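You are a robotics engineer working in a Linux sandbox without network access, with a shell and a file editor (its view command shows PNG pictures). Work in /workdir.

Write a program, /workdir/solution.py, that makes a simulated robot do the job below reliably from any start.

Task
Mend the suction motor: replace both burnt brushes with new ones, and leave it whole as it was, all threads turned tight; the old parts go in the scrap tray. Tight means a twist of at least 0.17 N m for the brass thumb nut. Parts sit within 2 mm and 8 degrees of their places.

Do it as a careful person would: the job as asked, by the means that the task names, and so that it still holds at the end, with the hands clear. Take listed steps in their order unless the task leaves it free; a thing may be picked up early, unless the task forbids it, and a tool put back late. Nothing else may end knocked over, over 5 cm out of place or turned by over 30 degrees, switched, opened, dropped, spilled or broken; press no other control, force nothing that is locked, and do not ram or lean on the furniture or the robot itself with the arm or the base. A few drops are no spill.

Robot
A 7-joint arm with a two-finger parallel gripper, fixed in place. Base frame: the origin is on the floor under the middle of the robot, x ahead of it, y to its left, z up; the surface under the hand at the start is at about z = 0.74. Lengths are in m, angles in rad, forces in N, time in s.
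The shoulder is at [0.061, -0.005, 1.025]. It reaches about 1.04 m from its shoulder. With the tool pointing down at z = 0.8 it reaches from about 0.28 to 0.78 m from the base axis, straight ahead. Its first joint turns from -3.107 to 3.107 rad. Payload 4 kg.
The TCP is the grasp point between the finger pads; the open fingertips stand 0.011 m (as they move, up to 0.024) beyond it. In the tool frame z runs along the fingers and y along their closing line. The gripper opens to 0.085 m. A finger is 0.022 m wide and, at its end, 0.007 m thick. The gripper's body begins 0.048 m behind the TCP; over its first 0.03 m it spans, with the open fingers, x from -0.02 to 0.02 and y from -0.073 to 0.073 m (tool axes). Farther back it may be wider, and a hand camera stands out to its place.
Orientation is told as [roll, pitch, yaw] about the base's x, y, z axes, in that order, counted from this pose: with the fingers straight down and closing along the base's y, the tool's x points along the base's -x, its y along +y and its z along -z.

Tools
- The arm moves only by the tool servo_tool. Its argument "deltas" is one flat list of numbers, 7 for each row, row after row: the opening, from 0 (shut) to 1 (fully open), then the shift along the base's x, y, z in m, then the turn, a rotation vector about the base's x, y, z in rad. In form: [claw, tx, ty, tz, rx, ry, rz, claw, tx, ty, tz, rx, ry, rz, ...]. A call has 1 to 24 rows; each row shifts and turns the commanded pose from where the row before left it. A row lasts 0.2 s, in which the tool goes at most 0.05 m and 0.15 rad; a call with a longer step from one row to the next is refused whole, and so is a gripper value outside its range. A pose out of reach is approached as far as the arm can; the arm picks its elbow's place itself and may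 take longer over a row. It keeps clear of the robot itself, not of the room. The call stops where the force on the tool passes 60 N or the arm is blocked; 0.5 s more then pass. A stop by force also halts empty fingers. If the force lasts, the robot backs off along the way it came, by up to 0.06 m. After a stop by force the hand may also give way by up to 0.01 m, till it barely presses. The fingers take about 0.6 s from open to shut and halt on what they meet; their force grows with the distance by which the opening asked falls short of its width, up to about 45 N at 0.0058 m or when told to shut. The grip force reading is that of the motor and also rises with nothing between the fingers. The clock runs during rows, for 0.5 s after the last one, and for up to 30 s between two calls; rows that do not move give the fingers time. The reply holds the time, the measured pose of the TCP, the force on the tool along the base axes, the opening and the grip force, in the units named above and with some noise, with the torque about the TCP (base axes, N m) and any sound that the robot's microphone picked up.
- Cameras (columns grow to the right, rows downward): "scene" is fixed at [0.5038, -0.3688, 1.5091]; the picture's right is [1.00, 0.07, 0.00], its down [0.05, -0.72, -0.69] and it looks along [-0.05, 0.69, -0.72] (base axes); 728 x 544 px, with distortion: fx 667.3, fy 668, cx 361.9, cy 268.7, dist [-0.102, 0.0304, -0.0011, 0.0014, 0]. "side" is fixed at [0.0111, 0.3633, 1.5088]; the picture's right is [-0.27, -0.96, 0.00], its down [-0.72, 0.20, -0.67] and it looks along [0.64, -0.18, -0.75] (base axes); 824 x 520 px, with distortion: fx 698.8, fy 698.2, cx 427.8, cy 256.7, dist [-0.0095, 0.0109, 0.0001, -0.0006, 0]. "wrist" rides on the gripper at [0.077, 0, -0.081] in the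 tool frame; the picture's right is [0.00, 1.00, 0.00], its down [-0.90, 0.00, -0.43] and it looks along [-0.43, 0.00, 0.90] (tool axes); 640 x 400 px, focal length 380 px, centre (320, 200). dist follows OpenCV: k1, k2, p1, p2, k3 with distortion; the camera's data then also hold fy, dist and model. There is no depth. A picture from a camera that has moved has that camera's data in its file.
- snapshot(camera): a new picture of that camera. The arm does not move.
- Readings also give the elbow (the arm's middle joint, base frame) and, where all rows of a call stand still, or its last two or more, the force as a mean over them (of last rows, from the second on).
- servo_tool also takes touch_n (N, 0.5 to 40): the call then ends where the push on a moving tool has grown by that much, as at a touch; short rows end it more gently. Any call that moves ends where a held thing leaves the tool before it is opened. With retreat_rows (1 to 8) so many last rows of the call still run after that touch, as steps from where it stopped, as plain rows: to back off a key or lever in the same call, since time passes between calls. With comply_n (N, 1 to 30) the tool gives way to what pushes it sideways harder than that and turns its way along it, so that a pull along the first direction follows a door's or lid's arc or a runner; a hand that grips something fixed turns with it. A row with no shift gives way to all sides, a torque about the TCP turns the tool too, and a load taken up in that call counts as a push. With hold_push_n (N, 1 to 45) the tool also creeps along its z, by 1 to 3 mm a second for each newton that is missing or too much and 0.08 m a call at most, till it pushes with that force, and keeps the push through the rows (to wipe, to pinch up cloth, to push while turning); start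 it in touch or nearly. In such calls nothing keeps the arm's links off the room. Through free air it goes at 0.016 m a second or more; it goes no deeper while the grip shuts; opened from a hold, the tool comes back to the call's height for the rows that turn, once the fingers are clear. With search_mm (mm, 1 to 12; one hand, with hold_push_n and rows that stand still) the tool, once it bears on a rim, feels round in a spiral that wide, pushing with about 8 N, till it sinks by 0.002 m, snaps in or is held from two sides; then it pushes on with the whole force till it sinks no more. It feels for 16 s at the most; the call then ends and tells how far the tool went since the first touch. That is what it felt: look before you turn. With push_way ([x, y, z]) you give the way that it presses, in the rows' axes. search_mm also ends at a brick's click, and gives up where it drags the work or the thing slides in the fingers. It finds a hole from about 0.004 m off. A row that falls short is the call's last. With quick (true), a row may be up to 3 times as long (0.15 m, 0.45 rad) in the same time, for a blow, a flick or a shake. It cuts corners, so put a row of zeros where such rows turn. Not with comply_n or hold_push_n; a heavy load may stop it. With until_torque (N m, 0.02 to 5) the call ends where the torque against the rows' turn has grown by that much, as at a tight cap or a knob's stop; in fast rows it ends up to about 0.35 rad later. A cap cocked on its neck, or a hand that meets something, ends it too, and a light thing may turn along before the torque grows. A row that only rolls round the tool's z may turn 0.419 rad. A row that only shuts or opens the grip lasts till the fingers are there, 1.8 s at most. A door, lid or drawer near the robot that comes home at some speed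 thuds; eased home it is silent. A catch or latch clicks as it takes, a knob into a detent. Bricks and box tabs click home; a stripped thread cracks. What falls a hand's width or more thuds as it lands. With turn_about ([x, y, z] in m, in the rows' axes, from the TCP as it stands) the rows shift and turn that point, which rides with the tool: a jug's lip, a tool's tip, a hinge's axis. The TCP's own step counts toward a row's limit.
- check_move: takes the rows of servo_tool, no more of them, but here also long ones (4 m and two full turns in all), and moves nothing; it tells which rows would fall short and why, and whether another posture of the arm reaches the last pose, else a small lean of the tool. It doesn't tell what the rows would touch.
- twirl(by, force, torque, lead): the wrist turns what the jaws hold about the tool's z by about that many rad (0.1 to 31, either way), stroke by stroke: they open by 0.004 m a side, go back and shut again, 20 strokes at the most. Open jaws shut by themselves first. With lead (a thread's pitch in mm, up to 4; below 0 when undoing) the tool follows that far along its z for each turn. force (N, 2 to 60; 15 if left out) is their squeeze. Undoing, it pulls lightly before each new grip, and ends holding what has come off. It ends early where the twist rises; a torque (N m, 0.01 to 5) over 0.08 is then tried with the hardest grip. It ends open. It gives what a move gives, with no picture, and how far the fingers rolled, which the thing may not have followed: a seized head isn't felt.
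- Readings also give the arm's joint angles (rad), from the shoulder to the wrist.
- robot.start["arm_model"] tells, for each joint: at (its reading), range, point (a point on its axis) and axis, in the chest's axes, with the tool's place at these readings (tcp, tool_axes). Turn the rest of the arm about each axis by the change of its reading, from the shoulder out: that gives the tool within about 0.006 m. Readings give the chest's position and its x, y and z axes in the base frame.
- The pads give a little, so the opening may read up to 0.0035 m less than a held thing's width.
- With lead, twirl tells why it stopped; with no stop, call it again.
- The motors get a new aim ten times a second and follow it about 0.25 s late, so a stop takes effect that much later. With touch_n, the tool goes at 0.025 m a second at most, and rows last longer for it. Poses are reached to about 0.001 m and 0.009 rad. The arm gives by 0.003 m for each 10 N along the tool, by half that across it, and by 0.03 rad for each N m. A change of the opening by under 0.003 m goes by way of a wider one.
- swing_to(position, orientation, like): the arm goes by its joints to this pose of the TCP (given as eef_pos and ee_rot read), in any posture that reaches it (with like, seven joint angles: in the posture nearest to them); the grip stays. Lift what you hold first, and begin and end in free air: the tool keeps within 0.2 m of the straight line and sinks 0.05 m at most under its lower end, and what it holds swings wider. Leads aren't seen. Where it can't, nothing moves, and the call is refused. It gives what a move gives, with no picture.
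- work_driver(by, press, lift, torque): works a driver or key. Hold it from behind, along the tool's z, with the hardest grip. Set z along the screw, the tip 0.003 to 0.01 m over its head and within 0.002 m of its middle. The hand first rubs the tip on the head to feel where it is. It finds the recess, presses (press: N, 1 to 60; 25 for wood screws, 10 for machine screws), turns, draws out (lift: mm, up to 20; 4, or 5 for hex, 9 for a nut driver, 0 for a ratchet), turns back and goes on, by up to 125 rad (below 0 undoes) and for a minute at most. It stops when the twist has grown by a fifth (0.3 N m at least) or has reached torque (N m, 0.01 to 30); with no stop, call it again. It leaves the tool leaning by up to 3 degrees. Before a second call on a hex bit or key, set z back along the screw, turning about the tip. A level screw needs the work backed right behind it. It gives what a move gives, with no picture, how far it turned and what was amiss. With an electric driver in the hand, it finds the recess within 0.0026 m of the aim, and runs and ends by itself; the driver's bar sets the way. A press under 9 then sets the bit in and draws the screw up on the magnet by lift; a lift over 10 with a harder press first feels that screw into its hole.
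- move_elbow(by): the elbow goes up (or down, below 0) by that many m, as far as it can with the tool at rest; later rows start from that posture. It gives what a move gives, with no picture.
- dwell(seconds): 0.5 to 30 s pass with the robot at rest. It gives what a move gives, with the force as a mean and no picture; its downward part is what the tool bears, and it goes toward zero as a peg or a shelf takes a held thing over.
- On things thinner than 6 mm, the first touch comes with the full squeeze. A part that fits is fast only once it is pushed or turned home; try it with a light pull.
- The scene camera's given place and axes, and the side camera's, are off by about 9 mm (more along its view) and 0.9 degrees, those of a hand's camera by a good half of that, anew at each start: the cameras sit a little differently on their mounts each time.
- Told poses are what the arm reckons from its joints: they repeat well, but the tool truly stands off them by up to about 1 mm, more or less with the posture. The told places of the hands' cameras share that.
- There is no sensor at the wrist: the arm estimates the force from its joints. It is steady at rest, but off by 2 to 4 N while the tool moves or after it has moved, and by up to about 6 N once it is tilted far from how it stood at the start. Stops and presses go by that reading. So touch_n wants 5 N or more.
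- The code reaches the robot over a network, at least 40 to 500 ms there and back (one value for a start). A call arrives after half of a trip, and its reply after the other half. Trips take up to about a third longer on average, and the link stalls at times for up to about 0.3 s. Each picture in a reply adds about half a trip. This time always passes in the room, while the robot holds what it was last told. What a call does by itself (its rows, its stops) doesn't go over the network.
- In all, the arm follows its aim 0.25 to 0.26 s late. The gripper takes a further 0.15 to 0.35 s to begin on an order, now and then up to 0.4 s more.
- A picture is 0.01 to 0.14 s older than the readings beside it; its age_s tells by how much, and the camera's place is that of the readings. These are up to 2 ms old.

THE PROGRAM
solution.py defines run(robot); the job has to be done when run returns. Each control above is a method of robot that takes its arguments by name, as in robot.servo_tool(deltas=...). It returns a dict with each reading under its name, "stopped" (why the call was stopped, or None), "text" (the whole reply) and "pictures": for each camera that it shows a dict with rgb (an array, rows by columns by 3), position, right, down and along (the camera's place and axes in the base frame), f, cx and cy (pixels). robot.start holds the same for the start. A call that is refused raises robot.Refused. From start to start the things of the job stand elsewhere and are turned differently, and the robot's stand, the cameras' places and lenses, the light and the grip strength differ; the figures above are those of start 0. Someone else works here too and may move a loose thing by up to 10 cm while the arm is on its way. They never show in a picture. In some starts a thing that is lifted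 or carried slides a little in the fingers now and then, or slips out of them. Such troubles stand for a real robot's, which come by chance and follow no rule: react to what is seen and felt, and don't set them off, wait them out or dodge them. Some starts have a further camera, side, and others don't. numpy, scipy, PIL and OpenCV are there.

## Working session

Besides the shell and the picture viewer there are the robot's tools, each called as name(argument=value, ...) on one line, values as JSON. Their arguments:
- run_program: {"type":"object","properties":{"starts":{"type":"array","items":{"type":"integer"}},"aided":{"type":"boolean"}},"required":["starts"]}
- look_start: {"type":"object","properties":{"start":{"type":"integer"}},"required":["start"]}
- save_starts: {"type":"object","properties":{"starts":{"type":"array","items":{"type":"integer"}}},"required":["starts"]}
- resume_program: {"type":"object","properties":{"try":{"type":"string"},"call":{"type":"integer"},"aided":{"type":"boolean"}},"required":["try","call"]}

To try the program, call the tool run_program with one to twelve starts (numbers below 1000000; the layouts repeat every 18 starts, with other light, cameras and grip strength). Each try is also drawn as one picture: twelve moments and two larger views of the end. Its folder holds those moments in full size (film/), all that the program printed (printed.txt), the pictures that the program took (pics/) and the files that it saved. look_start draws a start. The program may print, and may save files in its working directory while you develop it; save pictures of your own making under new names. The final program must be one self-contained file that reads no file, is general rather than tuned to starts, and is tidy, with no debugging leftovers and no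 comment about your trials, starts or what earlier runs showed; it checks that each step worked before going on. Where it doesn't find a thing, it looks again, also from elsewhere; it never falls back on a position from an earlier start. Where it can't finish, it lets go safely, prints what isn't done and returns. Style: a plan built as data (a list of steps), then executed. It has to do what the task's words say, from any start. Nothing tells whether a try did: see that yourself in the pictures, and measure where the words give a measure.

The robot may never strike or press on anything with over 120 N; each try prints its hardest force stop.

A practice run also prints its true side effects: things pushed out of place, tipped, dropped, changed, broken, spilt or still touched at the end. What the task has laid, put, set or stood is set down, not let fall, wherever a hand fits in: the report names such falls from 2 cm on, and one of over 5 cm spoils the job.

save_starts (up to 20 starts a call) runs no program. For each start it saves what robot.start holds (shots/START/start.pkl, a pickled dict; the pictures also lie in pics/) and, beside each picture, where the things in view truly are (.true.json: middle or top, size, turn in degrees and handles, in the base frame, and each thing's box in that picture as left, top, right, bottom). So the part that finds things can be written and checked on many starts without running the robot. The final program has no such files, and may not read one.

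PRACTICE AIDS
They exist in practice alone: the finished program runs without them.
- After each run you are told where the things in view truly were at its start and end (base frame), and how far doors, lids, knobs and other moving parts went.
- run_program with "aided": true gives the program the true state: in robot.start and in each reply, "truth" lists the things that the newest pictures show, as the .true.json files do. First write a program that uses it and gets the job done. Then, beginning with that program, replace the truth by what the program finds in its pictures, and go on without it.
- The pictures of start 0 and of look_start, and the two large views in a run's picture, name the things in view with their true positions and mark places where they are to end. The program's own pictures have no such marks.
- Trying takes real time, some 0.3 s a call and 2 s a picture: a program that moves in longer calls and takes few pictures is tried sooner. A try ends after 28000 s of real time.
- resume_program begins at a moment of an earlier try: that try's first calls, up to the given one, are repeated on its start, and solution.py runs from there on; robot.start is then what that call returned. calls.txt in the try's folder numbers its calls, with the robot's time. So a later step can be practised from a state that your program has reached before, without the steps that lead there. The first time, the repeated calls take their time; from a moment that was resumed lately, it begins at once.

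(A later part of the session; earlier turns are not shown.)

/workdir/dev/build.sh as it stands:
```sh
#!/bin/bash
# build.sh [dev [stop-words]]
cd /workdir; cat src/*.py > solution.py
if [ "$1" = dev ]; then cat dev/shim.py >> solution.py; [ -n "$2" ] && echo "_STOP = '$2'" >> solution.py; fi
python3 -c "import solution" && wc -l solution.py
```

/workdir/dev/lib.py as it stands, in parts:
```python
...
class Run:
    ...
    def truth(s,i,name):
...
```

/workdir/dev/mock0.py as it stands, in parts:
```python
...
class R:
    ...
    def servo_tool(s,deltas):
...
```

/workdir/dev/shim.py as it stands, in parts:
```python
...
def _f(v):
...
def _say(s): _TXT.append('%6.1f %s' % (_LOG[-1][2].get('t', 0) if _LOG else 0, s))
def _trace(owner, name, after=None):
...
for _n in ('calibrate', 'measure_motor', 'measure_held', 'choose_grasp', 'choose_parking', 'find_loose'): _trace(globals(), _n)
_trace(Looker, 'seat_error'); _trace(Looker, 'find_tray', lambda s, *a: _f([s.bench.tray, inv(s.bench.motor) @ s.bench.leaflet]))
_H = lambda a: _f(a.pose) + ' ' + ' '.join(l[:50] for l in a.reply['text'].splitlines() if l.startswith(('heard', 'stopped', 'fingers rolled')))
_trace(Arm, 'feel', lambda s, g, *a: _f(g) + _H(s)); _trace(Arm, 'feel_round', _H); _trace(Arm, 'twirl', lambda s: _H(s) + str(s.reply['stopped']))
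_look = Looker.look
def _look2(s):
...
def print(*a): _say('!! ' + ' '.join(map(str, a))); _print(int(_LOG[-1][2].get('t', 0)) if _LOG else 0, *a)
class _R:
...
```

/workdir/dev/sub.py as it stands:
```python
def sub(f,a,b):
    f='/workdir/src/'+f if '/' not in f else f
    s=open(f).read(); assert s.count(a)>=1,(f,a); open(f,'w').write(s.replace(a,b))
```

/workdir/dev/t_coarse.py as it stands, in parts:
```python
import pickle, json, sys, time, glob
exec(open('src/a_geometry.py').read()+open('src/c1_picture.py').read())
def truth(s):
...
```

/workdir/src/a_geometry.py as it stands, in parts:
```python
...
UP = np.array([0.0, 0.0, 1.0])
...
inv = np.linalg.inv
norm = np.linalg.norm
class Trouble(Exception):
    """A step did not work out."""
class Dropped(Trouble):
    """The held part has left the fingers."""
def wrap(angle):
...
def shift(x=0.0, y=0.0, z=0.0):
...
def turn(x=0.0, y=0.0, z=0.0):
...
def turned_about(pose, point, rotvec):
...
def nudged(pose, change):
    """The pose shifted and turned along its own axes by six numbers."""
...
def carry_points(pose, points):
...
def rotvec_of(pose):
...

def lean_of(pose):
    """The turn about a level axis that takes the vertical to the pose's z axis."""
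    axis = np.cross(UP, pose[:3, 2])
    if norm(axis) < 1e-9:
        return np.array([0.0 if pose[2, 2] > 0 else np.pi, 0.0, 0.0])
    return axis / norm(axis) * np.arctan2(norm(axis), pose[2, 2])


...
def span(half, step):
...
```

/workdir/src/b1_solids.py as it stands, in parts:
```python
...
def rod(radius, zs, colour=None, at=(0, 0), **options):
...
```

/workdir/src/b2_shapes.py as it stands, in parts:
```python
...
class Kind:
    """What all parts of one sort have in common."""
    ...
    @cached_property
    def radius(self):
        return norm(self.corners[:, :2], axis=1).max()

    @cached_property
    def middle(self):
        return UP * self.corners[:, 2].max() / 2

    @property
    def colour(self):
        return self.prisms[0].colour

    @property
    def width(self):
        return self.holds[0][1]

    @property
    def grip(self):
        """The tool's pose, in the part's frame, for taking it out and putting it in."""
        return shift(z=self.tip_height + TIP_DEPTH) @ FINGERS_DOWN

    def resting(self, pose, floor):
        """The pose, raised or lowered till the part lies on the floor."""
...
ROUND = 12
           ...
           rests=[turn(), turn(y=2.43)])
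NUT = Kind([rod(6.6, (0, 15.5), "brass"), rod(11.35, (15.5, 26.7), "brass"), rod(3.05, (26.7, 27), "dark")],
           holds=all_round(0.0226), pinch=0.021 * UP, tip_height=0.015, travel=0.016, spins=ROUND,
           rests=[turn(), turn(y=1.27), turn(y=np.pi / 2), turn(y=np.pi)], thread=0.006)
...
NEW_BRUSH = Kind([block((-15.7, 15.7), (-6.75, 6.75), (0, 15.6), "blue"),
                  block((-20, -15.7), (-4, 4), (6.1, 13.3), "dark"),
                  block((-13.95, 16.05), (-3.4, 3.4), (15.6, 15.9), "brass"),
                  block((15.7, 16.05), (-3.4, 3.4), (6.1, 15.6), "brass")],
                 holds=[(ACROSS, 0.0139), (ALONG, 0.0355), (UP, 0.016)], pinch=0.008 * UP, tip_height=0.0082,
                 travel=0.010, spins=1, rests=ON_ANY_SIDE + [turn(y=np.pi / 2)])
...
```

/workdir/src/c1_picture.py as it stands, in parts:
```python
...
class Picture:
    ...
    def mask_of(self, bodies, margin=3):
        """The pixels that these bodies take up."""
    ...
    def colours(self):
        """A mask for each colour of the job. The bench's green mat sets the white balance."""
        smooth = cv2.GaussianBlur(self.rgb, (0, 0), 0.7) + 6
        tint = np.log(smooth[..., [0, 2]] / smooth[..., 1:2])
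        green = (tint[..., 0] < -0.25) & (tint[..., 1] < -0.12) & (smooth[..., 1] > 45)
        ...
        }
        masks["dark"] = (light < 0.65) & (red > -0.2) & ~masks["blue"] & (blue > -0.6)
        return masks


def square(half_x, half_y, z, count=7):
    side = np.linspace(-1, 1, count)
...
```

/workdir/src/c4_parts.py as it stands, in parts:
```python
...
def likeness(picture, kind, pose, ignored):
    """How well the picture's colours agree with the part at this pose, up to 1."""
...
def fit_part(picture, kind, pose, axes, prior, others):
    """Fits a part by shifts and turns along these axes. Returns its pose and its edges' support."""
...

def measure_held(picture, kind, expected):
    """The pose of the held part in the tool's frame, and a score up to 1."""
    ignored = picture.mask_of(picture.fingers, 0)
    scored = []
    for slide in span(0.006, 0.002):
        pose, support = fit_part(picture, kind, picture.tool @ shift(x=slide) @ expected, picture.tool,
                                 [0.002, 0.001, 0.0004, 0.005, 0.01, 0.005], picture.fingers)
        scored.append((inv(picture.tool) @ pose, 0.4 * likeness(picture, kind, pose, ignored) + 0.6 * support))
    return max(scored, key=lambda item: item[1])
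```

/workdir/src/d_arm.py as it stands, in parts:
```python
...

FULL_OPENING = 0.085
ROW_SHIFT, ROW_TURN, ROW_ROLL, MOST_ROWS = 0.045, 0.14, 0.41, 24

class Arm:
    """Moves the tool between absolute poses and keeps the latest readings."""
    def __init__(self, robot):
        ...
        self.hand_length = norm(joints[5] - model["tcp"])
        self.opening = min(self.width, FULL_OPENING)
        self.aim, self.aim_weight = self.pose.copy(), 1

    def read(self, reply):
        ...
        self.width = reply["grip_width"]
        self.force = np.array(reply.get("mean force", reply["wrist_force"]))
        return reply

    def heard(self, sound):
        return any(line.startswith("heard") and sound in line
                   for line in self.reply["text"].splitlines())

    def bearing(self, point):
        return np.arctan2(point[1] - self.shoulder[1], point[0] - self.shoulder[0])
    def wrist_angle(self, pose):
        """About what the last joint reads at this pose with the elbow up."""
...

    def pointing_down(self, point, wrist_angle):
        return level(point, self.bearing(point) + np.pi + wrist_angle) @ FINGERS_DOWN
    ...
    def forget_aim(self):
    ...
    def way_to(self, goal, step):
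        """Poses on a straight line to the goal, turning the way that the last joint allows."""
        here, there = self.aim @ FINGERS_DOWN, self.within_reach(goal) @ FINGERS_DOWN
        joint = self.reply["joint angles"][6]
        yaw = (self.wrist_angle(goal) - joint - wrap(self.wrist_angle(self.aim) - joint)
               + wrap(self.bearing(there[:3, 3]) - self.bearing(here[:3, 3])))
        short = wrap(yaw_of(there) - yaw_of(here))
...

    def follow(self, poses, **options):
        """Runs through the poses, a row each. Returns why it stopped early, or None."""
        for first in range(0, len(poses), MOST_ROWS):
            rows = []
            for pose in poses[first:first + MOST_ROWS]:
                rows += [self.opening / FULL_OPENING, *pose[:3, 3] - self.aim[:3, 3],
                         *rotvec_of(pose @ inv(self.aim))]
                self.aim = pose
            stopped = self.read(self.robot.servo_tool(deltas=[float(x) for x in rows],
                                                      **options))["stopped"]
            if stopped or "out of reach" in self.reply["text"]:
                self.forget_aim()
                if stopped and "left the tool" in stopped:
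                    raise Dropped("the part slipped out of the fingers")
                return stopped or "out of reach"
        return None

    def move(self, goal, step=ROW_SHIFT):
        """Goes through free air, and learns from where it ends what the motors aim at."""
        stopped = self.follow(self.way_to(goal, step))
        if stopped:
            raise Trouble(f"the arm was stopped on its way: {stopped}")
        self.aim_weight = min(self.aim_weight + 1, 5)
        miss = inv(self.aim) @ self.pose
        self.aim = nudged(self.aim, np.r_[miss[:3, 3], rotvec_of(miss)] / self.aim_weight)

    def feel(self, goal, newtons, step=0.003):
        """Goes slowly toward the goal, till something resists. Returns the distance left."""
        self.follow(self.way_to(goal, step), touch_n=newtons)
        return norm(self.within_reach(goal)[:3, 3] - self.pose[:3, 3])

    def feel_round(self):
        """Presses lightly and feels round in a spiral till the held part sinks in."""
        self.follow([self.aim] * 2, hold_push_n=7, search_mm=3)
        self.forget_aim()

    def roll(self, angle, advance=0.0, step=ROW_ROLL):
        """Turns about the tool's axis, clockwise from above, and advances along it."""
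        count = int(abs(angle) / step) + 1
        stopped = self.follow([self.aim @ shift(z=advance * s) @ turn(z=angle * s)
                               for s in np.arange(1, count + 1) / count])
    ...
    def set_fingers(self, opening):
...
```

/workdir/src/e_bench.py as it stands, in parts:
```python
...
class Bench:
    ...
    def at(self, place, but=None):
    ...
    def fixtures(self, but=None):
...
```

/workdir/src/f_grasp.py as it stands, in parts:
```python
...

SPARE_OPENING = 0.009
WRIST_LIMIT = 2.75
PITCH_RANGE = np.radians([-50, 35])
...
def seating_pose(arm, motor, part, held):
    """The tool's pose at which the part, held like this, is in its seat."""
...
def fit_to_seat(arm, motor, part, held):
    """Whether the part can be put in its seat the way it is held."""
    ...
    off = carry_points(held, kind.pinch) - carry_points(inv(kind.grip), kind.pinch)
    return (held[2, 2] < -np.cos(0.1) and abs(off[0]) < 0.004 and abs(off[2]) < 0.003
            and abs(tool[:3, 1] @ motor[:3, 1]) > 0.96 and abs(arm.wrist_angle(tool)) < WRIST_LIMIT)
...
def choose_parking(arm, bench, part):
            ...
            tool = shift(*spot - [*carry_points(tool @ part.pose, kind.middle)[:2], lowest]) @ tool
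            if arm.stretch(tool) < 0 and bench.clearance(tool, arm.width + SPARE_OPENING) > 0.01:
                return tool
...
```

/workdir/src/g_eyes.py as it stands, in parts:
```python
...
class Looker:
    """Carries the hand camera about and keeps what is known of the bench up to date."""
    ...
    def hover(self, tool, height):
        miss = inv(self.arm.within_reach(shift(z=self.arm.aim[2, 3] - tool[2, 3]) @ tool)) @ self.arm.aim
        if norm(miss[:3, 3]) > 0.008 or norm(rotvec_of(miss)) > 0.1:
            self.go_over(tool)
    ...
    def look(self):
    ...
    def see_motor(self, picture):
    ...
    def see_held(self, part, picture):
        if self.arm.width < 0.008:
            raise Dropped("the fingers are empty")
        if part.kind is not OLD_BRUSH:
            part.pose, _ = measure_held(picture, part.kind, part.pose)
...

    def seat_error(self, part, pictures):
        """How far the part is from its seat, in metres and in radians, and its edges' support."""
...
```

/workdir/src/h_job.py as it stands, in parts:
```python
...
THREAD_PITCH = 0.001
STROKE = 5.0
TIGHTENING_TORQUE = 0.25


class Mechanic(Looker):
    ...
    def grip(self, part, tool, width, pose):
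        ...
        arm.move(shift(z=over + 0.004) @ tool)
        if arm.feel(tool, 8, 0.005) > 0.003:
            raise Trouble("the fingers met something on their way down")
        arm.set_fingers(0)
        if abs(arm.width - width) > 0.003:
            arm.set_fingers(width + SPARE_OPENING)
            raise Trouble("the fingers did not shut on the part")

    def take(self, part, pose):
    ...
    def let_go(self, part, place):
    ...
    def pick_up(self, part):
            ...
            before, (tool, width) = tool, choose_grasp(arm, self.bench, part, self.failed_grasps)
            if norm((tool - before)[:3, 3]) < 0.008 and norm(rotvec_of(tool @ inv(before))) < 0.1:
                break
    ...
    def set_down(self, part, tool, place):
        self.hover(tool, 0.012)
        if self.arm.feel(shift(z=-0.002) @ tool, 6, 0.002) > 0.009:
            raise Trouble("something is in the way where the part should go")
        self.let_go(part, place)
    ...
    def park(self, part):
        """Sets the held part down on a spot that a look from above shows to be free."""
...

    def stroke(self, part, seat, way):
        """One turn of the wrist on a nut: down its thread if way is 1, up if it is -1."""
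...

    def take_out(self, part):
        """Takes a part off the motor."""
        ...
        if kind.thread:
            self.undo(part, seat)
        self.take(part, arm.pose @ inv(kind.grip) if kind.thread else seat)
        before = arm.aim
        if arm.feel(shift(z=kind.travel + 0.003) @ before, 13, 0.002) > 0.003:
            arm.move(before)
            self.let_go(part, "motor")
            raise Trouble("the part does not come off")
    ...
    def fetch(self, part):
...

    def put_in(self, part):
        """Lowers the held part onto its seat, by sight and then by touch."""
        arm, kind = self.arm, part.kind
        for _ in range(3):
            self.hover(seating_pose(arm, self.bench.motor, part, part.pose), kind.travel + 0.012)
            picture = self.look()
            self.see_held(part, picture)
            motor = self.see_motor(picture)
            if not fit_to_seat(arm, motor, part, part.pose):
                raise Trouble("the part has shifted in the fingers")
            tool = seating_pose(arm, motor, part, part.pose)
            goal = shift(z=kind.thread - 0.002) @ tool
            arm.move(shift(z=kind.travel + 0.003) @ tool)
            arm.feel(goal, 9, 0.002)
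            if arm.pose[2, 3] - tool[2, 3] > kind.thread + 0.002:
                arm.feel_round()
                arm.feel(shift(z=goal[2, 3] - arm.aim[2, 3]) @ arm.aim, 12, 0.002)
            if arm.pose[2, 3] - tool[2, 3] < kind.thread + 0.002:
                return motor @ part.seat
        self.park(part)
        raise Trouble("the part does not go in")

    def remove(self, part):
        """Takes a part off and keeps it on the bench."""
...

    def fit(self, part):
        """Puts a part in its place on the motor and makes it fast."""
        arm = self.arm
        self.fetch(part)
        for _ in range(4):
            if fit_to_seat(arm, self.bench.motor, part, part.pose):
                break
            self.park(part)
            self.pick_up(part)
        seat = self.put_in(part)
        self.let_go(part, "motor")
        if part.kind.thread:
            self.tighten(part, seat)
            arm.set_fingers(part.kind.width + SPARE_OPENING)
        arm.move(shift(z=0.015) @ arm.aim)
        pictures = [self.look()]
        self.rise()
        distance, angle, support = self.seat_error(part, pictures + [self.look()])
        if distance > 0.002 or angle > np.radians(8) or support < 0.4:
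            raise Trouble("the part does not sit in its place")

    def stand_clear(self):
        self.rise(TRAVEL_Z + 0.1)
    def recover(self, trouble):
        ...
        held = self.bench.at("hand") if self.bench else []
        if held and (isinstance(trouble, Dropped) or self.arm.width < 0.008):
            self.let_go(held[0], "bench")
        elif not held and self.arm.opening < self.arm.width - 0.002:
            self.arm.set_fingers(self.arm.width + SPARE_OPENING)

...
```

View /workdir/dev/v.jpg

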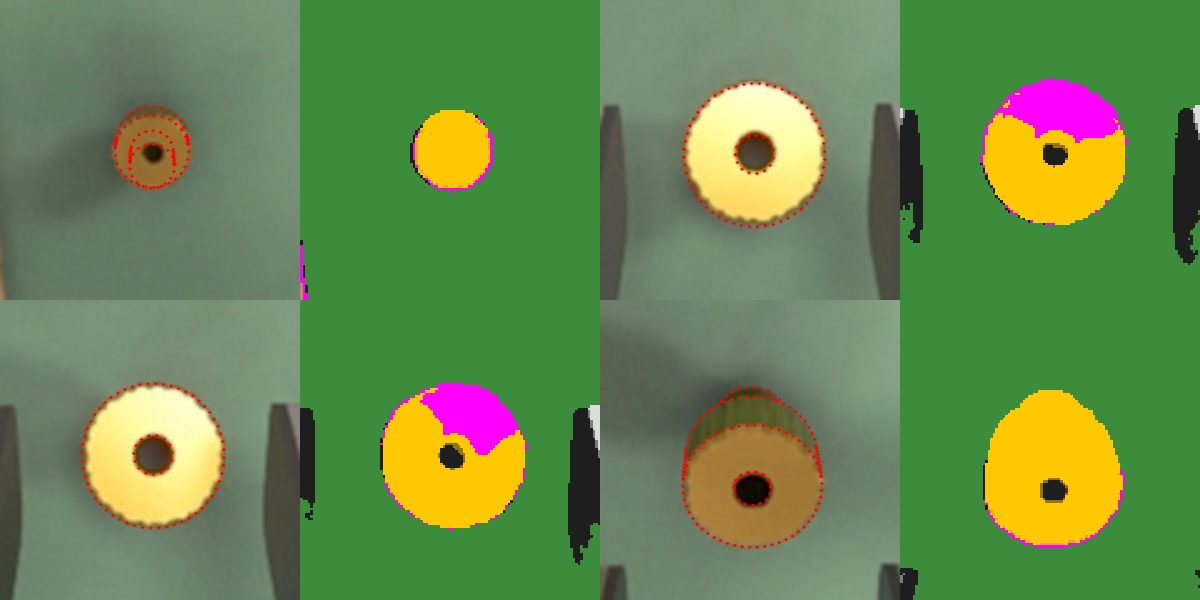

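```bash
cd /workdir && grep -n "find_loose" runs/017_start23/trace.txt | head -4 | cut -c1-200; cat > /tmp/p1.py <<'E'
exec(open('/workdir/dev/sub.py').read())
sub('b2_shapes.py','''NUT = Kind([rod(6.6, (0, 15.5), "brass"), rod(11.35, (15.5, 26.7), "brass"), rod(3.05, (26.7, 27), "dark")],''',
'''NUT = Kind([rod(6.6, (0.1, 15.5), "brass"), rod(11.35, (15.5, 26.7), "brass"),
            rod(3.05, (26.7, 27), "dark"), rod(3.05, (0, 0.1), "dark")],''')
sub('c1_picture.py','''        masks["dark"] = (light < 0.65) & (red > -0.2) & ~masks["blue"] & (blue > -0.6)
''','''        masks["dark"] = (light < 0.65) & (red > -0.2) & ~masks["blue"] & (blue > -0.6)
        glare = smooth[..., :2].min(-1) > 246
        masks["brass"] |= glare & (smooth[..., 2] < 250)
        masks["pale"] |= glare & (smooth[..., 2] > 235)
''')
# arm
sub('d_arm.py','''    def heard(self, sound):
        return any(line.startswith("heard") and sound in line
                   for line in self.reply["text"].splitlines())

''','')
sub('d_arm.py','''        self.force = np.array(reply.get("mean force", reply["wrist_force"]))
''','')
sub('d_arm.py','''        self.opening = min(self.width, FULL_OPENING)
''','''        self.opening, self.gripping = min(self.width, FULL_OPENING), False
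''')
sub('d_arm.py','''    def pointing_down(self''','''    @property
    def wound(self):
        """The present wrist angle, which can be over half a turn."""
        joint = self.reply["joint angles"][6]
        return joint + wrap(self.wrist_angle(self.aim) - joint)

    def pointing_down(self''')
sub('d_arm.py','''        joint = self.reply["joint angles"][6]
        yaw = (self.wrist_angle(goal) - joint - wrap(self.wrist_angle(self.aim) - joint)
               + wrap(''','''        yaw = (self.wrist_angle(goal) - self.wound
               + wrap(''')
s=open('src/d_arm.py').read()
i=s.index('    def follow(self')
s=s[:i]+'''    def follow(self, poses, **options):
        """Runs through the poses, a row each. Returns why it stopped early, or None."""
        for first in range(0, len(poses), MOST_ROWS):
            rows = []
            for pose in poses[first:first + MOST_ROWS]:
                step = np.round(pose[:3, 3] - self.aim[:3, 3], 4)
                twist = np.round(rotvec_of(pose @ inv(self.aim)), 3)
                self.aim = shift(*step) @ turned_about(self.aim, self.aim[:3, 3], twist)
                rows += [self.opening / FULL_OPENING, *step, *twist]
            reply = self.read(self.robot.servo_tool(deltas=[float(x) for x in rows], **options))
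            stopped = reply["stopped"] or ("out of reach" if "out of reach" in reply["text"] else None)
            if stopped:
                self.forget_aim()
            if self.gripping and self.width < self.opening + 0.004:
                raise Dropped("the part slipped out of the fingers")
            if stopped:
                return stopped
        return None

    def move(self, goal, step=ROW_SHIFT):
        """Goes through free air, and learns from where it ends what the motors aim at."""
        for _ in range(3):
            stopped = self.follow(self.way_to(goal, step))
            if stopped and "left the tool" not in stopped:
                raise Trouble(f"the arm was stopped on its way: {stopped}")
            miss = inv(self.aim) @ self.pose
            if not stopped and is_small(miss, 0.002, 0.02):
                self.aim_weight = min(self.aim_weight + 1, 5)
                self.aim = nudged(self.aim, np.r_[miss[:3, 3], rotvec_of(miss)] / self.aim_weight)
                return
            self.forget_aim()
        raise Trouble("the arm does not get where it should")

    def feel(self, goal, newtons, step=0.002):
        """Goes slowly toward the goal. Tells whether it got there with nothing resisting."""
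        stopped = self.follow(self.way_to(goal, step), touch_n=newtons)
        return not stopped and norm(self.aim[:3, 3] - self.pose[:3, 3]) < 0.003

    def press_down(self, height, newtons):
        """Goes straight down till it presses with this force, which is expected by this height."""
        self.feel(shift(z=height - 0.009 - self.aim[2, 3]) @ self.aim, newtons)

    def feel_round(self):
        """Presses lightly and feels round in a spiral till the held part sinks in."""
        self.follow([self.aim] * 2, hold_push_n=7, search_mm=3)
        self.forget_aim()

    def roll(self, angle, advance=0.0, step=ROW_ROLL):
        """Turns about the tool's axis, clockwise from above, and advances along it."""
        count = int(abs(angle) / step) + 1
        stopped = self.follow([self.aim @ shift(z=advance * s) @ turn(z=angle * s)
                               for s in np.arange(1, count + 1) / count])
        if stopped:
            raise Trouble(f"the wrist was stopped: {stopped}")

    def open(self, opening):
        self.gripping = False
        if abs(opening - self.opening) > 1e-4:
            self.opening = min(opening, FULL_OPENING)
            self.follow([self.aim])

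    def shut(self, width, squeeze=FULL_OPENING):
        """Shuts the fingers on something that should have this width."""
        self.open(max(width - squeeze, 0))
        if abs(self.width - width) > 0.003:
            self.open(width + SPARE_OPENING)
            raise Trouble("the fingers did not shut on the part")
        self.gripping = True

    def twirl(self, **options):
        self.read(self.robot.twirl(**options))
        self.opening, self.gripping = self.width, False
        self.forget_aim()
        return self.reply["stopped"] or ""

'''
s=s.replace('FULL_OPENING = 0.085\n','FULL_OPENING, SPARE_OPENING = 0.085, 0.009\n')
open('src/d_arm.py','w').write(s)
sub('f_grasp.py','SPARE_OPENING = 0.009\n','')
sub('a_geometry.py','''def lean_of(pose):''','''def is_small(change, distance, angle):
    return norm(change[:3, 3]) < distance and norm(rotvec_of(change)) < angle


def lean_of(pose):''')
sub('g_eyes.py','if norm(miss[:3, 3]) > 0.008 or norm(rotvec_of(miss)) > 0.1:','if not is_small(miss, 0.008, 0.1):')
sub('g_eyes.py','''        if self.arm.width < 0.008:
            raise Dropped("the fingers are empty")
''','')
s=open('src/g_eyes.py').read()
i=s.index('    def seat_error(self')
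s=s[:i]+'''    def is_seated(self, part, picture):
        """Whether the picture shows the part in its seat."""
        motor = self.see_motor(picture)
        seat, others = motor @ part.seat, picture.fingers + self.bench.fixtures(part)
        prior = [0.001, 0.001, 0, 0, 0, 0.02 * (part.kind.spins != ROUND)]
        pose, support = max((fit_part(picture, part.kind, seat @ shift(x=off), motor, prior, others)
                             for off in span(0.002, 0.002)), key=lambda fit: fit[1])
        return support > 0.5 and is_small(inv(seat) @ pose, 0.002, np.radians(8))

'''
open('src/g_eyes.py','w').write(s)
s=open('src/c4_parts.py').read()
i=s.index('def measure_held')
s=s[:i]+'''def measure_held(picture, kind, expected):
    """The pose of the held part in the tool's frame, and a score up to 1.

    From one picture, a part that has slid down looks much like one that sits farther back. So
    either is believed only where it explains the picture clearly better.
    """
    ignored = picture.mask_of(picture.fingers, 0)
    guesses = [(picture.tool @ shift(x=off), 0.0015, 0.0004, 10 * abs(off)) for off in span(0.004, 0.002)]
    guesses += [(shift(z=-slide) @ picture.tool, 0.0007, 0.002, 0.05) for slide in np.arange(1, 6) * 0.002]
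    scored = []
    for frame, across, down, doubt in guesses:
        pose, support = fit_part(picture, kind, frame @ expected, picture.tool,
                                 [across, 0.001, down, 0.005, 0.01, 0.005], picture.fingers)
        score = 0.4 * likeness(picture, kind, pose, ignored) + 0.6 * support - doubt
        scored.append((inv(picture.tool) @ pose, score))
    return max(scored, key=lambda item: item[1])

'''
open('src/c4_parts.py','w').write(s)
sub('f_grasp.py','abs(off[0]) < 0.004 and abs(off[2]) < 0.003','abs(off[0]) < 0.004 and -0.003 < off[2] < 0.0045')
sub('f_grasp.py','SPARE_OPENING) > 0.01:','SPARE_OPENING) > 0.006:')
E
python3 /tmp/p1.py; grep -n "ft_torque\|twirl" -r dev/e*.py | head -20
```

```text
23:  42.7 find_loose  -> 0.97 <433.2 476.1 740.0 y0.5 l0.0,0.0> 0.56 <382.6 634.4 764.6 y19.7 l13.8,-38.4v>
55: 522.8 find_loose  -> 0.91 <447.0 287.8 740.0 y-2.9 l0.0,0.0>
81: 891.1 find_loose  -> 0.90 <588.1 257.2 740.0 y-0.4 l0.0,0.0> 0.93 <445.6 287.0 740.0 y-0.6 l0.0,0.0>
95: 917.4 find_loose  -> 0.46 <436.2 462.4 763.6 y-135.4 l-18.6,18.8v> 0.79 <331.4 415.4 740.0 y-34.0 l0.0,0.0> 0.45 <233.0 325.6 763.6 y76.5 l25.7,-6.2v> 0.49 <220.6 493.7 740.0 y-27.1 l0.0,0.0>
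dev/e2.py:23:    a.take(robot.twirl(by=-6.3,force=30,lead=-1.0)); a.say('twirl'); a.snap('n2')
dev/e3.py:7:    a.take(robot.twirl(by=-31,force=30,lead=-1.0)); brief(a,'twirl'); print(time.time()-t); a.snap('n2'); print(time.time()-t)
dev/e6.py:48:        a.take(robot.twirl(by=15,force=30,torque=0.25,lead=1.0)); brief(a,'twirl'); print(a.o['stopped'],a.o['text'][-300:]); a.snap('n0_tight'); tr('brass thumb nut')
dev/e8.py:26:        o=roll(-2.7-a.o['joint angles'][6],-0.0008,until_torque=0.1); print(k,o['t'],o['joint angles'][6],o['ft_torque'],o['wrist_force'],a.w,o['finger_force'],o['stopped'],H())
dev/e8.py:31:        a.rows([[0,0,0,0,0,0,-0.03 if k<20 else -0.15]]+[[0]*7]*2); out.append(f"{a.o['joint angles'][6]:.2f}:{a.o['ft_torque'][2]:.3f}{H()}")
dev/e9.py:21:        v=np.array([a.rows([[a.claw,0,0,0,0,0,step]])['ft_torque'][2] for k in range(n)]); print(name,f'mean {v.mean():.3f} sd {v.std():.3f} corr {np.corrcoef(v[1:],v[:-1])[0,1]:.2f} max {abs(v).max()}',a.w,a.o['finger_force'],Y(),H())
```

```bash
cd /workdir && grep -h -i "twist\|twirl" runs/0{09,13,14,15,16}_start0/printed.txt | cut -c1-330 | head -20; cat dev/e9.py | tail -22; cat runs/016_start0/printed.txt | cut -c1-200 | tail -22
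```

```text
twirl 522.1 [0.5024, 0.2054, 0.8912] [0.003, -0.009, 2.679] F [-2.1, -0.1, -0.8] T [0.01, -0.23, 0.06] w 0.034 0.1 ['fingers rolled: 8.465', 'strokes: 5', 'stopped: the twist at the wrist rose to the torque asked for']
the twist at the wrist rose to the torque asked for 0.1
stopped: the twist at the wrist rose to the torque asked for
twirl 533.8 [0.5024, 0.2054, 0.8908] [0.004, -0.009, 2.608] F [-1.0, -1.6, -0.6] T [0.19, -0.11, 0.08] w 0.034 0.0 ['fingers rolled: 0.035', 'strokes: 2', 'stopped: the twist at the wrist rose to the torque asked for']
the twist at the wrist rose to the torque asked for : 0.0
stopped: the twist at the wrist rose to the torque asked for
    u=np.array([np.cos(yaw),np.sin(yaw),0]); v=np.cross(z,u); R=tool(yaw)
    def tr(name): a.snap('x'); print('    ',name,[(t['centre'],t['yaw'],t['tilt']) for t in thing(a.truth,name)])
    def roll(by,dz=0,**kw):
        k=int(np.ceil(abs(by)/0.41)); o=a.rows([[a.claw,0,0,dz/k,0,0,by/k]]*k,**kw); a.cp=a.cp+dz*z; a.cR=rz(by)@a.cR
        if o['stopped']: a.cp=a.p.copy(); a.cR=a.R.copy()
        return o
    def to(q): roll(q-a.o['joint angles'][6])
    def over(q,h=0.95,R=R,**k):
        if a.cp[2]<h-0.002: a.go([*a.cp[:2],h])
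        a.go([q[0],q[1],h],R,**k)
    def get(q,h,w):
        over(q,claw=(w+0.012)/0.085); a.go(q+h*z); a.grip(0); over(q)
    def H(): return ''.join(l for l in a.o['text'].split('\n') if l.startswith('heard'))
    P=dict(fan=c-0.13*v+0.10*u,n1=c-0.13*v-0.02*u)

    def Y(): a.snap('x'); return [t['yaw'] for t in thing(a.truth,'brass thumb nut') if t['centre'][2]>.8][0]-[t['yaw'] for t in thing(a.truth,'suction motor')][0]
    def series(name,step,n):
        v=np.array([a.rows([[a.claw,0,0,0,0,0,step]])['ft_torque'][2] for k in range(n)]); print(name,f'mean {v.mean():.3f} sd {v.std():.3f} corr {np.corrcoef(v[1:],v[:-1])[0,1]:.2f} max {abs(v).max()}',a.w,a.o['finger_force'],Y(),H())
    a.grip(0.032); to(2.7); series('open cw',-0.08,30); series('open ccw',0.08,30); series('open cw',-0.03,30); to(2.7)
    a.grip(0); series('grip cw',-0.08,30); a.grip(0.032); to(2.7); a.go(a.cp-0.007*z); a.grip(0); series('deep cw',-0.08,30)
    a.grip(0.032); to(0); a.go(a.cp+0.007*z); a.grip(0)
    for k in range(10): series('undo',0.025,6)
open cw mean 0.043 sd 0.079 corr 0.62 max 0.24 0.032 0.1 59.0 
open ccw mean 0.033 sd 0.060 corr 0.19 max 0.15 0.032 0.1 59.0 
open cw mean 0.089 sd 0.064 corr 0.68 max 0.18 0.032 0.0 59.0 
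grip cw mean 0.271 sd 0.130 corr 0.68 max 0.5 0.0221 45.3 51.0 
deep cw mean 0.256 sd 0.107 corr 0.44 max 0.48 0.0224 45.4 47.0 
undo mean -0.172 sd 0.065 corr 0.60 max 0.29 0.0221 44.7 47.0 
undo mean -0.358 sd 0.047 corr -0.40 max 0.41 0.0224 44.6 50.0 
undo mean -0.253 sd 0.026 corr -0.18 max 0.28 0.0228 45.2 52.0 
undo mean -0.223 sd 0.044 corr 0.14 max 0.29 0.0228 44.6 53.0 
undo mean -0.108 sd 0.070 corr 0.44 max 0.25 0.0224 45.0 54.0 
undo mean -0.282 sd 0.059 corr 0.06 max 0.38 0.0224 44.7 57.0 
undo mean -0.187 sd 0.030 corr -0.33 max 0.24 0.0224 44.8 66.0 
undo mean -0.128 sd 0.026 corr 0.11 max 0.17 0.0224 44.3 75.0 
undo mean -0.090 sd 0.016 corr -0.19 max 0.11 0.0224 44.8 83.0 
undo mean -0.055 sd 0.043 corr 0.23 max 0.11 0.0224 44.7 92.0 
```

```bash
cd /workdir && cat > /tmp/p2.py <<'E'
exec(open('/workdir/dev/sub.py').read())
f='h_job.py'
sub(f,'set_fingers(0)\n        if abs(arm.width - width) > 0.003:\n            arm.set_fingers(width + SPARE_OPENING)\n            raise Trouble("the fingers did not shut on the part")\n','shut(width)\n')
sub(f,'if arm.feel(tool, 8, 0.005) > 0.003:','arm.feel(tool, 8, 0.005)\n        if arm.pose[2, 3] - tool[2, 3] > 0.003:')
sub(f,'set_fingers','open')
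sub(f,'''        if self.arm.feel(shift(z=-0.002) @ tool, 6, 0.002) > 0.009:
''','''        self.arm.feel(shift(z=-0.003) @ tool, 6)
        if self.arm.pose[2, 3] - tool[2, 3] > 0.007:
''')
sub(f,'if norm((tool - before)[:3, 3]) < 0.008 and norm(rotvec_of(tool @ inv(before))) < 0.1:','if is_small(inv(before) @ tool, 0.008, 0.1):')
s=open('src/h_job.py').read()
i,j=s.index('    def stroke(self'),s.index('    def take_out(self')
s=s[:i]+'''    def wind_back(self, nut, place, wrist_angle):
        """Opens the fingers, turns the wrist to this angle and centres it on a nut at this place."""
        arm = self.arm
        arm.open(nut.width + SPARE_OPENING)
        arm.roll(arm.wound - wrist_angle)
        off = place + nut.pinch - carry_points(arm.pose @ inv(nut.grip), nut.pinch)
        if norm(off) > 0.0015:
            arm.forget_aim()
            arm.move(shift(*off) @ arm.aim)

    def stroke(self, nut, place, way):
        """One turn of the wrist on a nut: down its thread if way is 1, up if it is -1."""
        self.wind_back(nut, place, way * STROKE / 2)
        self.arm.shut(nut.width, 0.008)
        self.arm.roll(way * STROKE, way * STROKE_TRAVEL)

    def undo(self, nut, seat):
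        """Turns a nut up its thread till a light pull brings it along."""
        arm = self.arm
        for height in np.arange(14) * STROKE_TRAVEL:
            self.stroke(nut, seat + min(height, nut.thread) * UP, -1)
            if height > nut.thread:
                before = arm.aim
                if arm.feel(shift(z=0.007) @ before, 7, 0.001):
                    return
                arm.feel(before, 7)
        raise Trouble("the nut does not come off")

    def tighten(self, nut, seat):
        """Runs a nut down, turns it firmly home and checks that it then resists the torque."""
        arm = self.arm
        for height in np.arange(nut.thread, STROKE_TRAVEL, -STROKE_TRAVEL):
            self.stroke(nut, seat + height * UP, 1)
        turned_home = False
        for _ in range(8):
            self.wind_back(nut, seat, 1.5)
            stopped = arm.twirl(by=8, force=30, torque=TIGHTENING_TORQUE, lead=1000 * THREAD_PITCH)
            if "torque" in stopped and turned_home and abs(arm.reply["fingers rolled"]) < 1.0:
                return self.wind_back(nut, seat, 0)
            turned_home = "torque" in stopped
            if turned_home:
                self.wind_back(nut, seat, 0.8)
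                arm.shut(nut.width)
                arm.roll(1.6, step=0.08)
        raise Trouble("the nut does not get tight")

'''+s[j:]
open('src/h_job.py','w').write(s)
sub(f,'STROKE = 5.0\n','STROKE = 5.0\nSTROKE_TRAVEL = STROKE * THREAD_PITCH / (2 * np.pi)\n')
sub(f,'self.undo(part, seat)','self.undo(kind, seat[:3, 3])')
sub(f,'''        if arm.feel(shift(z=kind.travel + 0.003) @ before, 13, 0.002) > 0.003:
            arm.move(before)
''','''        if not any(arm.feel(shift(z=kind.travel + 0.003) @ before, 13) for _ in range(2)):
            arm.feel(before, 7)
''')
s=open('src/h_job.py').read()
i,j=s.index('    def put_in(self'),s.index('    def remove(self')
s=s[:i]+'''    def put_in(self, part):
        """Lowers the held part onto its seat, by sight and then by touch. Returns the seat or None."""
        arm, kind = self.arm, part.kind
        self.hover(seating_pose(arm, self.bench.motor, part, part.pose), kind.travel + 0.014)
        picture = self.look()
        self.see_held(part, picture)
        motor = self.see_motor(picture)
        if not fit_to_seat(arm, motor, part, part.pose):
            return None
        tool = seating_pose(arm, motor, part, part.pose)
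        home = tool[2, 3] + kind.thread
        arm.move(shift(z=kind.travel + 0.003) @ tool)
        for search, newtons in ((False, 9), (False, 12), (True, 8)):
            if search:
                arm.feel_round()
            arm.press_down(home, newtons)
            if arm.pose[2, 3] < home + 0.002:
                return motor @ part.seat
        arm.feel(shift(z=kind.travel + 0.003) @ tool, 13)
        return None

'''+s[j:]
i,j=s.index('    def fit(self'),s.index('    def stand_clear(self')
s=s[:i]+'''    def fit(self, part):
        """Puts a part in its place on the motor and makes it fast."""
        arm = self.arm
        for _ in range(5):
            self.fetch(part)
            seat = self.put_in(part) if fit_to_seat(arm, self.bench.motor, part, part.pose) else None
            if seat is not None:
                break
            self.park(part)
        else:
            raise Trouble("the part does not go in")
        self.let_go(part, "motor")
        if part.kind.thread:
            self.tighten(part.kind, seat[:3, 3])
        for height in (0.015, 0.05):
            arm.move(shift(z=height) @ arm.aim)
            if self.is_seated(part, self.look()):
                return
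        raise Trouble("the part does not sit in its place")

'''+s[j:]
open('src/h_job.py','w').write(s)
sub(f,'''        if held and (isinstance(trouble, Dropped) or self.arm.width < 0.008):
            self.let_go(held[0], "bench")
        elif not held and self.arm.opening < self.arm.width - 0.002:
            self.arm.open(self.arm.width + SPARE_OPENING)''','''        if held and isinstance(trouble, Dropped):
            self.let_go(held[0], "bench")
        elif not held and self.arm.gripping:
            self.arm.open(NUT.width + SPARE_OPENING)''')
sub('dev/shim.py',"_trace(Looker, 'seat_error')","_trace(Looker, 'is_seated')")
sub('dev/shim.py',"_look = Looker.look","""_forget = Arm.forget_aim
def _forget2(s):
    who = traceback.extract_stack()[-2].name
    if who in ('move', 'wind_back'): _say(f'   resync in {who} call {_R.n} {_f(s.aim)} {_f(s.pose)}')
    _forget(s)
Arm.forget_aim = _forget2
_look = Looker.look""")
E
python3 /tmp/p2.py && dev/build.sh dev && grep -n "set_fingers\|\.force\|heard" src/*.py; python3 dev/t9.py '017_start23:63:nut 1' '017_start23:64:nut 1' '017_start23:65:nut 1' '017_start23:68:nut 1' | cut -c1-150
cat > dev/t10.py <<'E'
exec(open('/workdir/dev/lib.py').read())
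NM={'nut':'nut','new':'blue','bur':'burnt','fan':'fan','bra':'bracket'}
for r in sys.argv[1:]:
    R=Run(r)
    for i,d in enumerate(R.pics):
        for n,(pl,po) in d.get('parts',{}).items():
            if pl=='hand' and n[:3]!='bur':
                T=R.truth(i,NM[n[:3]])
                if T:
                    m,p=R.at(i); k=m.bench.parts[n].kind
                    c,y,tl=min(T,key=lambda t:norm(np.array(t[0])-d['tool'][:3,3]))
                    t0=time.time(); best=measure_held(p,k,po)
                    mid=k.middle+[-.002*(k is NEW_BRUSH),0,0]
                    e=(carry_points(best[0],mid)-carry_points(inv(d['tool']),c))*1000
                    if norm(e)>1.5: print(r[-2:],i,n[:7],'err',e.round(1),'%.2f'%best[1],'%.1fs'%(time.time()-t0))
E
python3 dev/t10.py 017_start21 017_start20 017_start23
```

```text
1525 solution.py
017_start23:63:nut 1 [(np.float64(0.85), '<447.4 288.3 740.0 y1.6 l0.0,0.0>')] [([0.588, 0.257, 0.754], 94.0, 0), ([0.447, 0.288, 0.754], 90.0, 0)]
017_start23:64:nut 1 [(np.float64(0.78), '<446.6 288.0 740.0 y-0.8 l0.0,0.0>'), (np.float64(0.39), '<582.2 260.3 740.0 y-0.3 l0.0,0.0>')] [([0.588, 0.
017_start23:65:nut 1 [(np.float64(0.85), '<447.1 288.3 740.0 y2.1 l0.0,0.0>')] [([0.588, 0.257, 0.754], 94.0, 0), ([0.447, 0.288, 0.754], 90.0, 0)]
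017_start23:68:nut 1 [(np.float64(0.93), '<446.9 288.3 740.0 y2.1 l0.0,0.0>')] [([0.588, 0.257, 0.754], 94.0, 0), ([0.447, 0.288, 0.754], 90.0, 0)]
21 49 new bru err [ 0.1 -1.1 -1.9] 0.81 0.1s
20 13 nut 1 err [ 2.5 -0.6 -2.9] 0.70 0.1s
20 33 new bru err [-1.6  0.2 -0.4] 0.84 0.1s
20 46 bracket err [ 0.8 -0.6 -1.7] 0.77 0.3s
23 15 nut 1 err [ 0.2 -0.5 -1.8] 0.71 0.1s
23 20 nut 2 err [ 0.  -0.1 -1.9] 0.78 0.1s
23 44 new bru err [ 0.5 -0.2 -1.6] 0.76 0.1s
23 60 bracket err [-0.7 -0.3 -1.3] 0.73 0.3s
```

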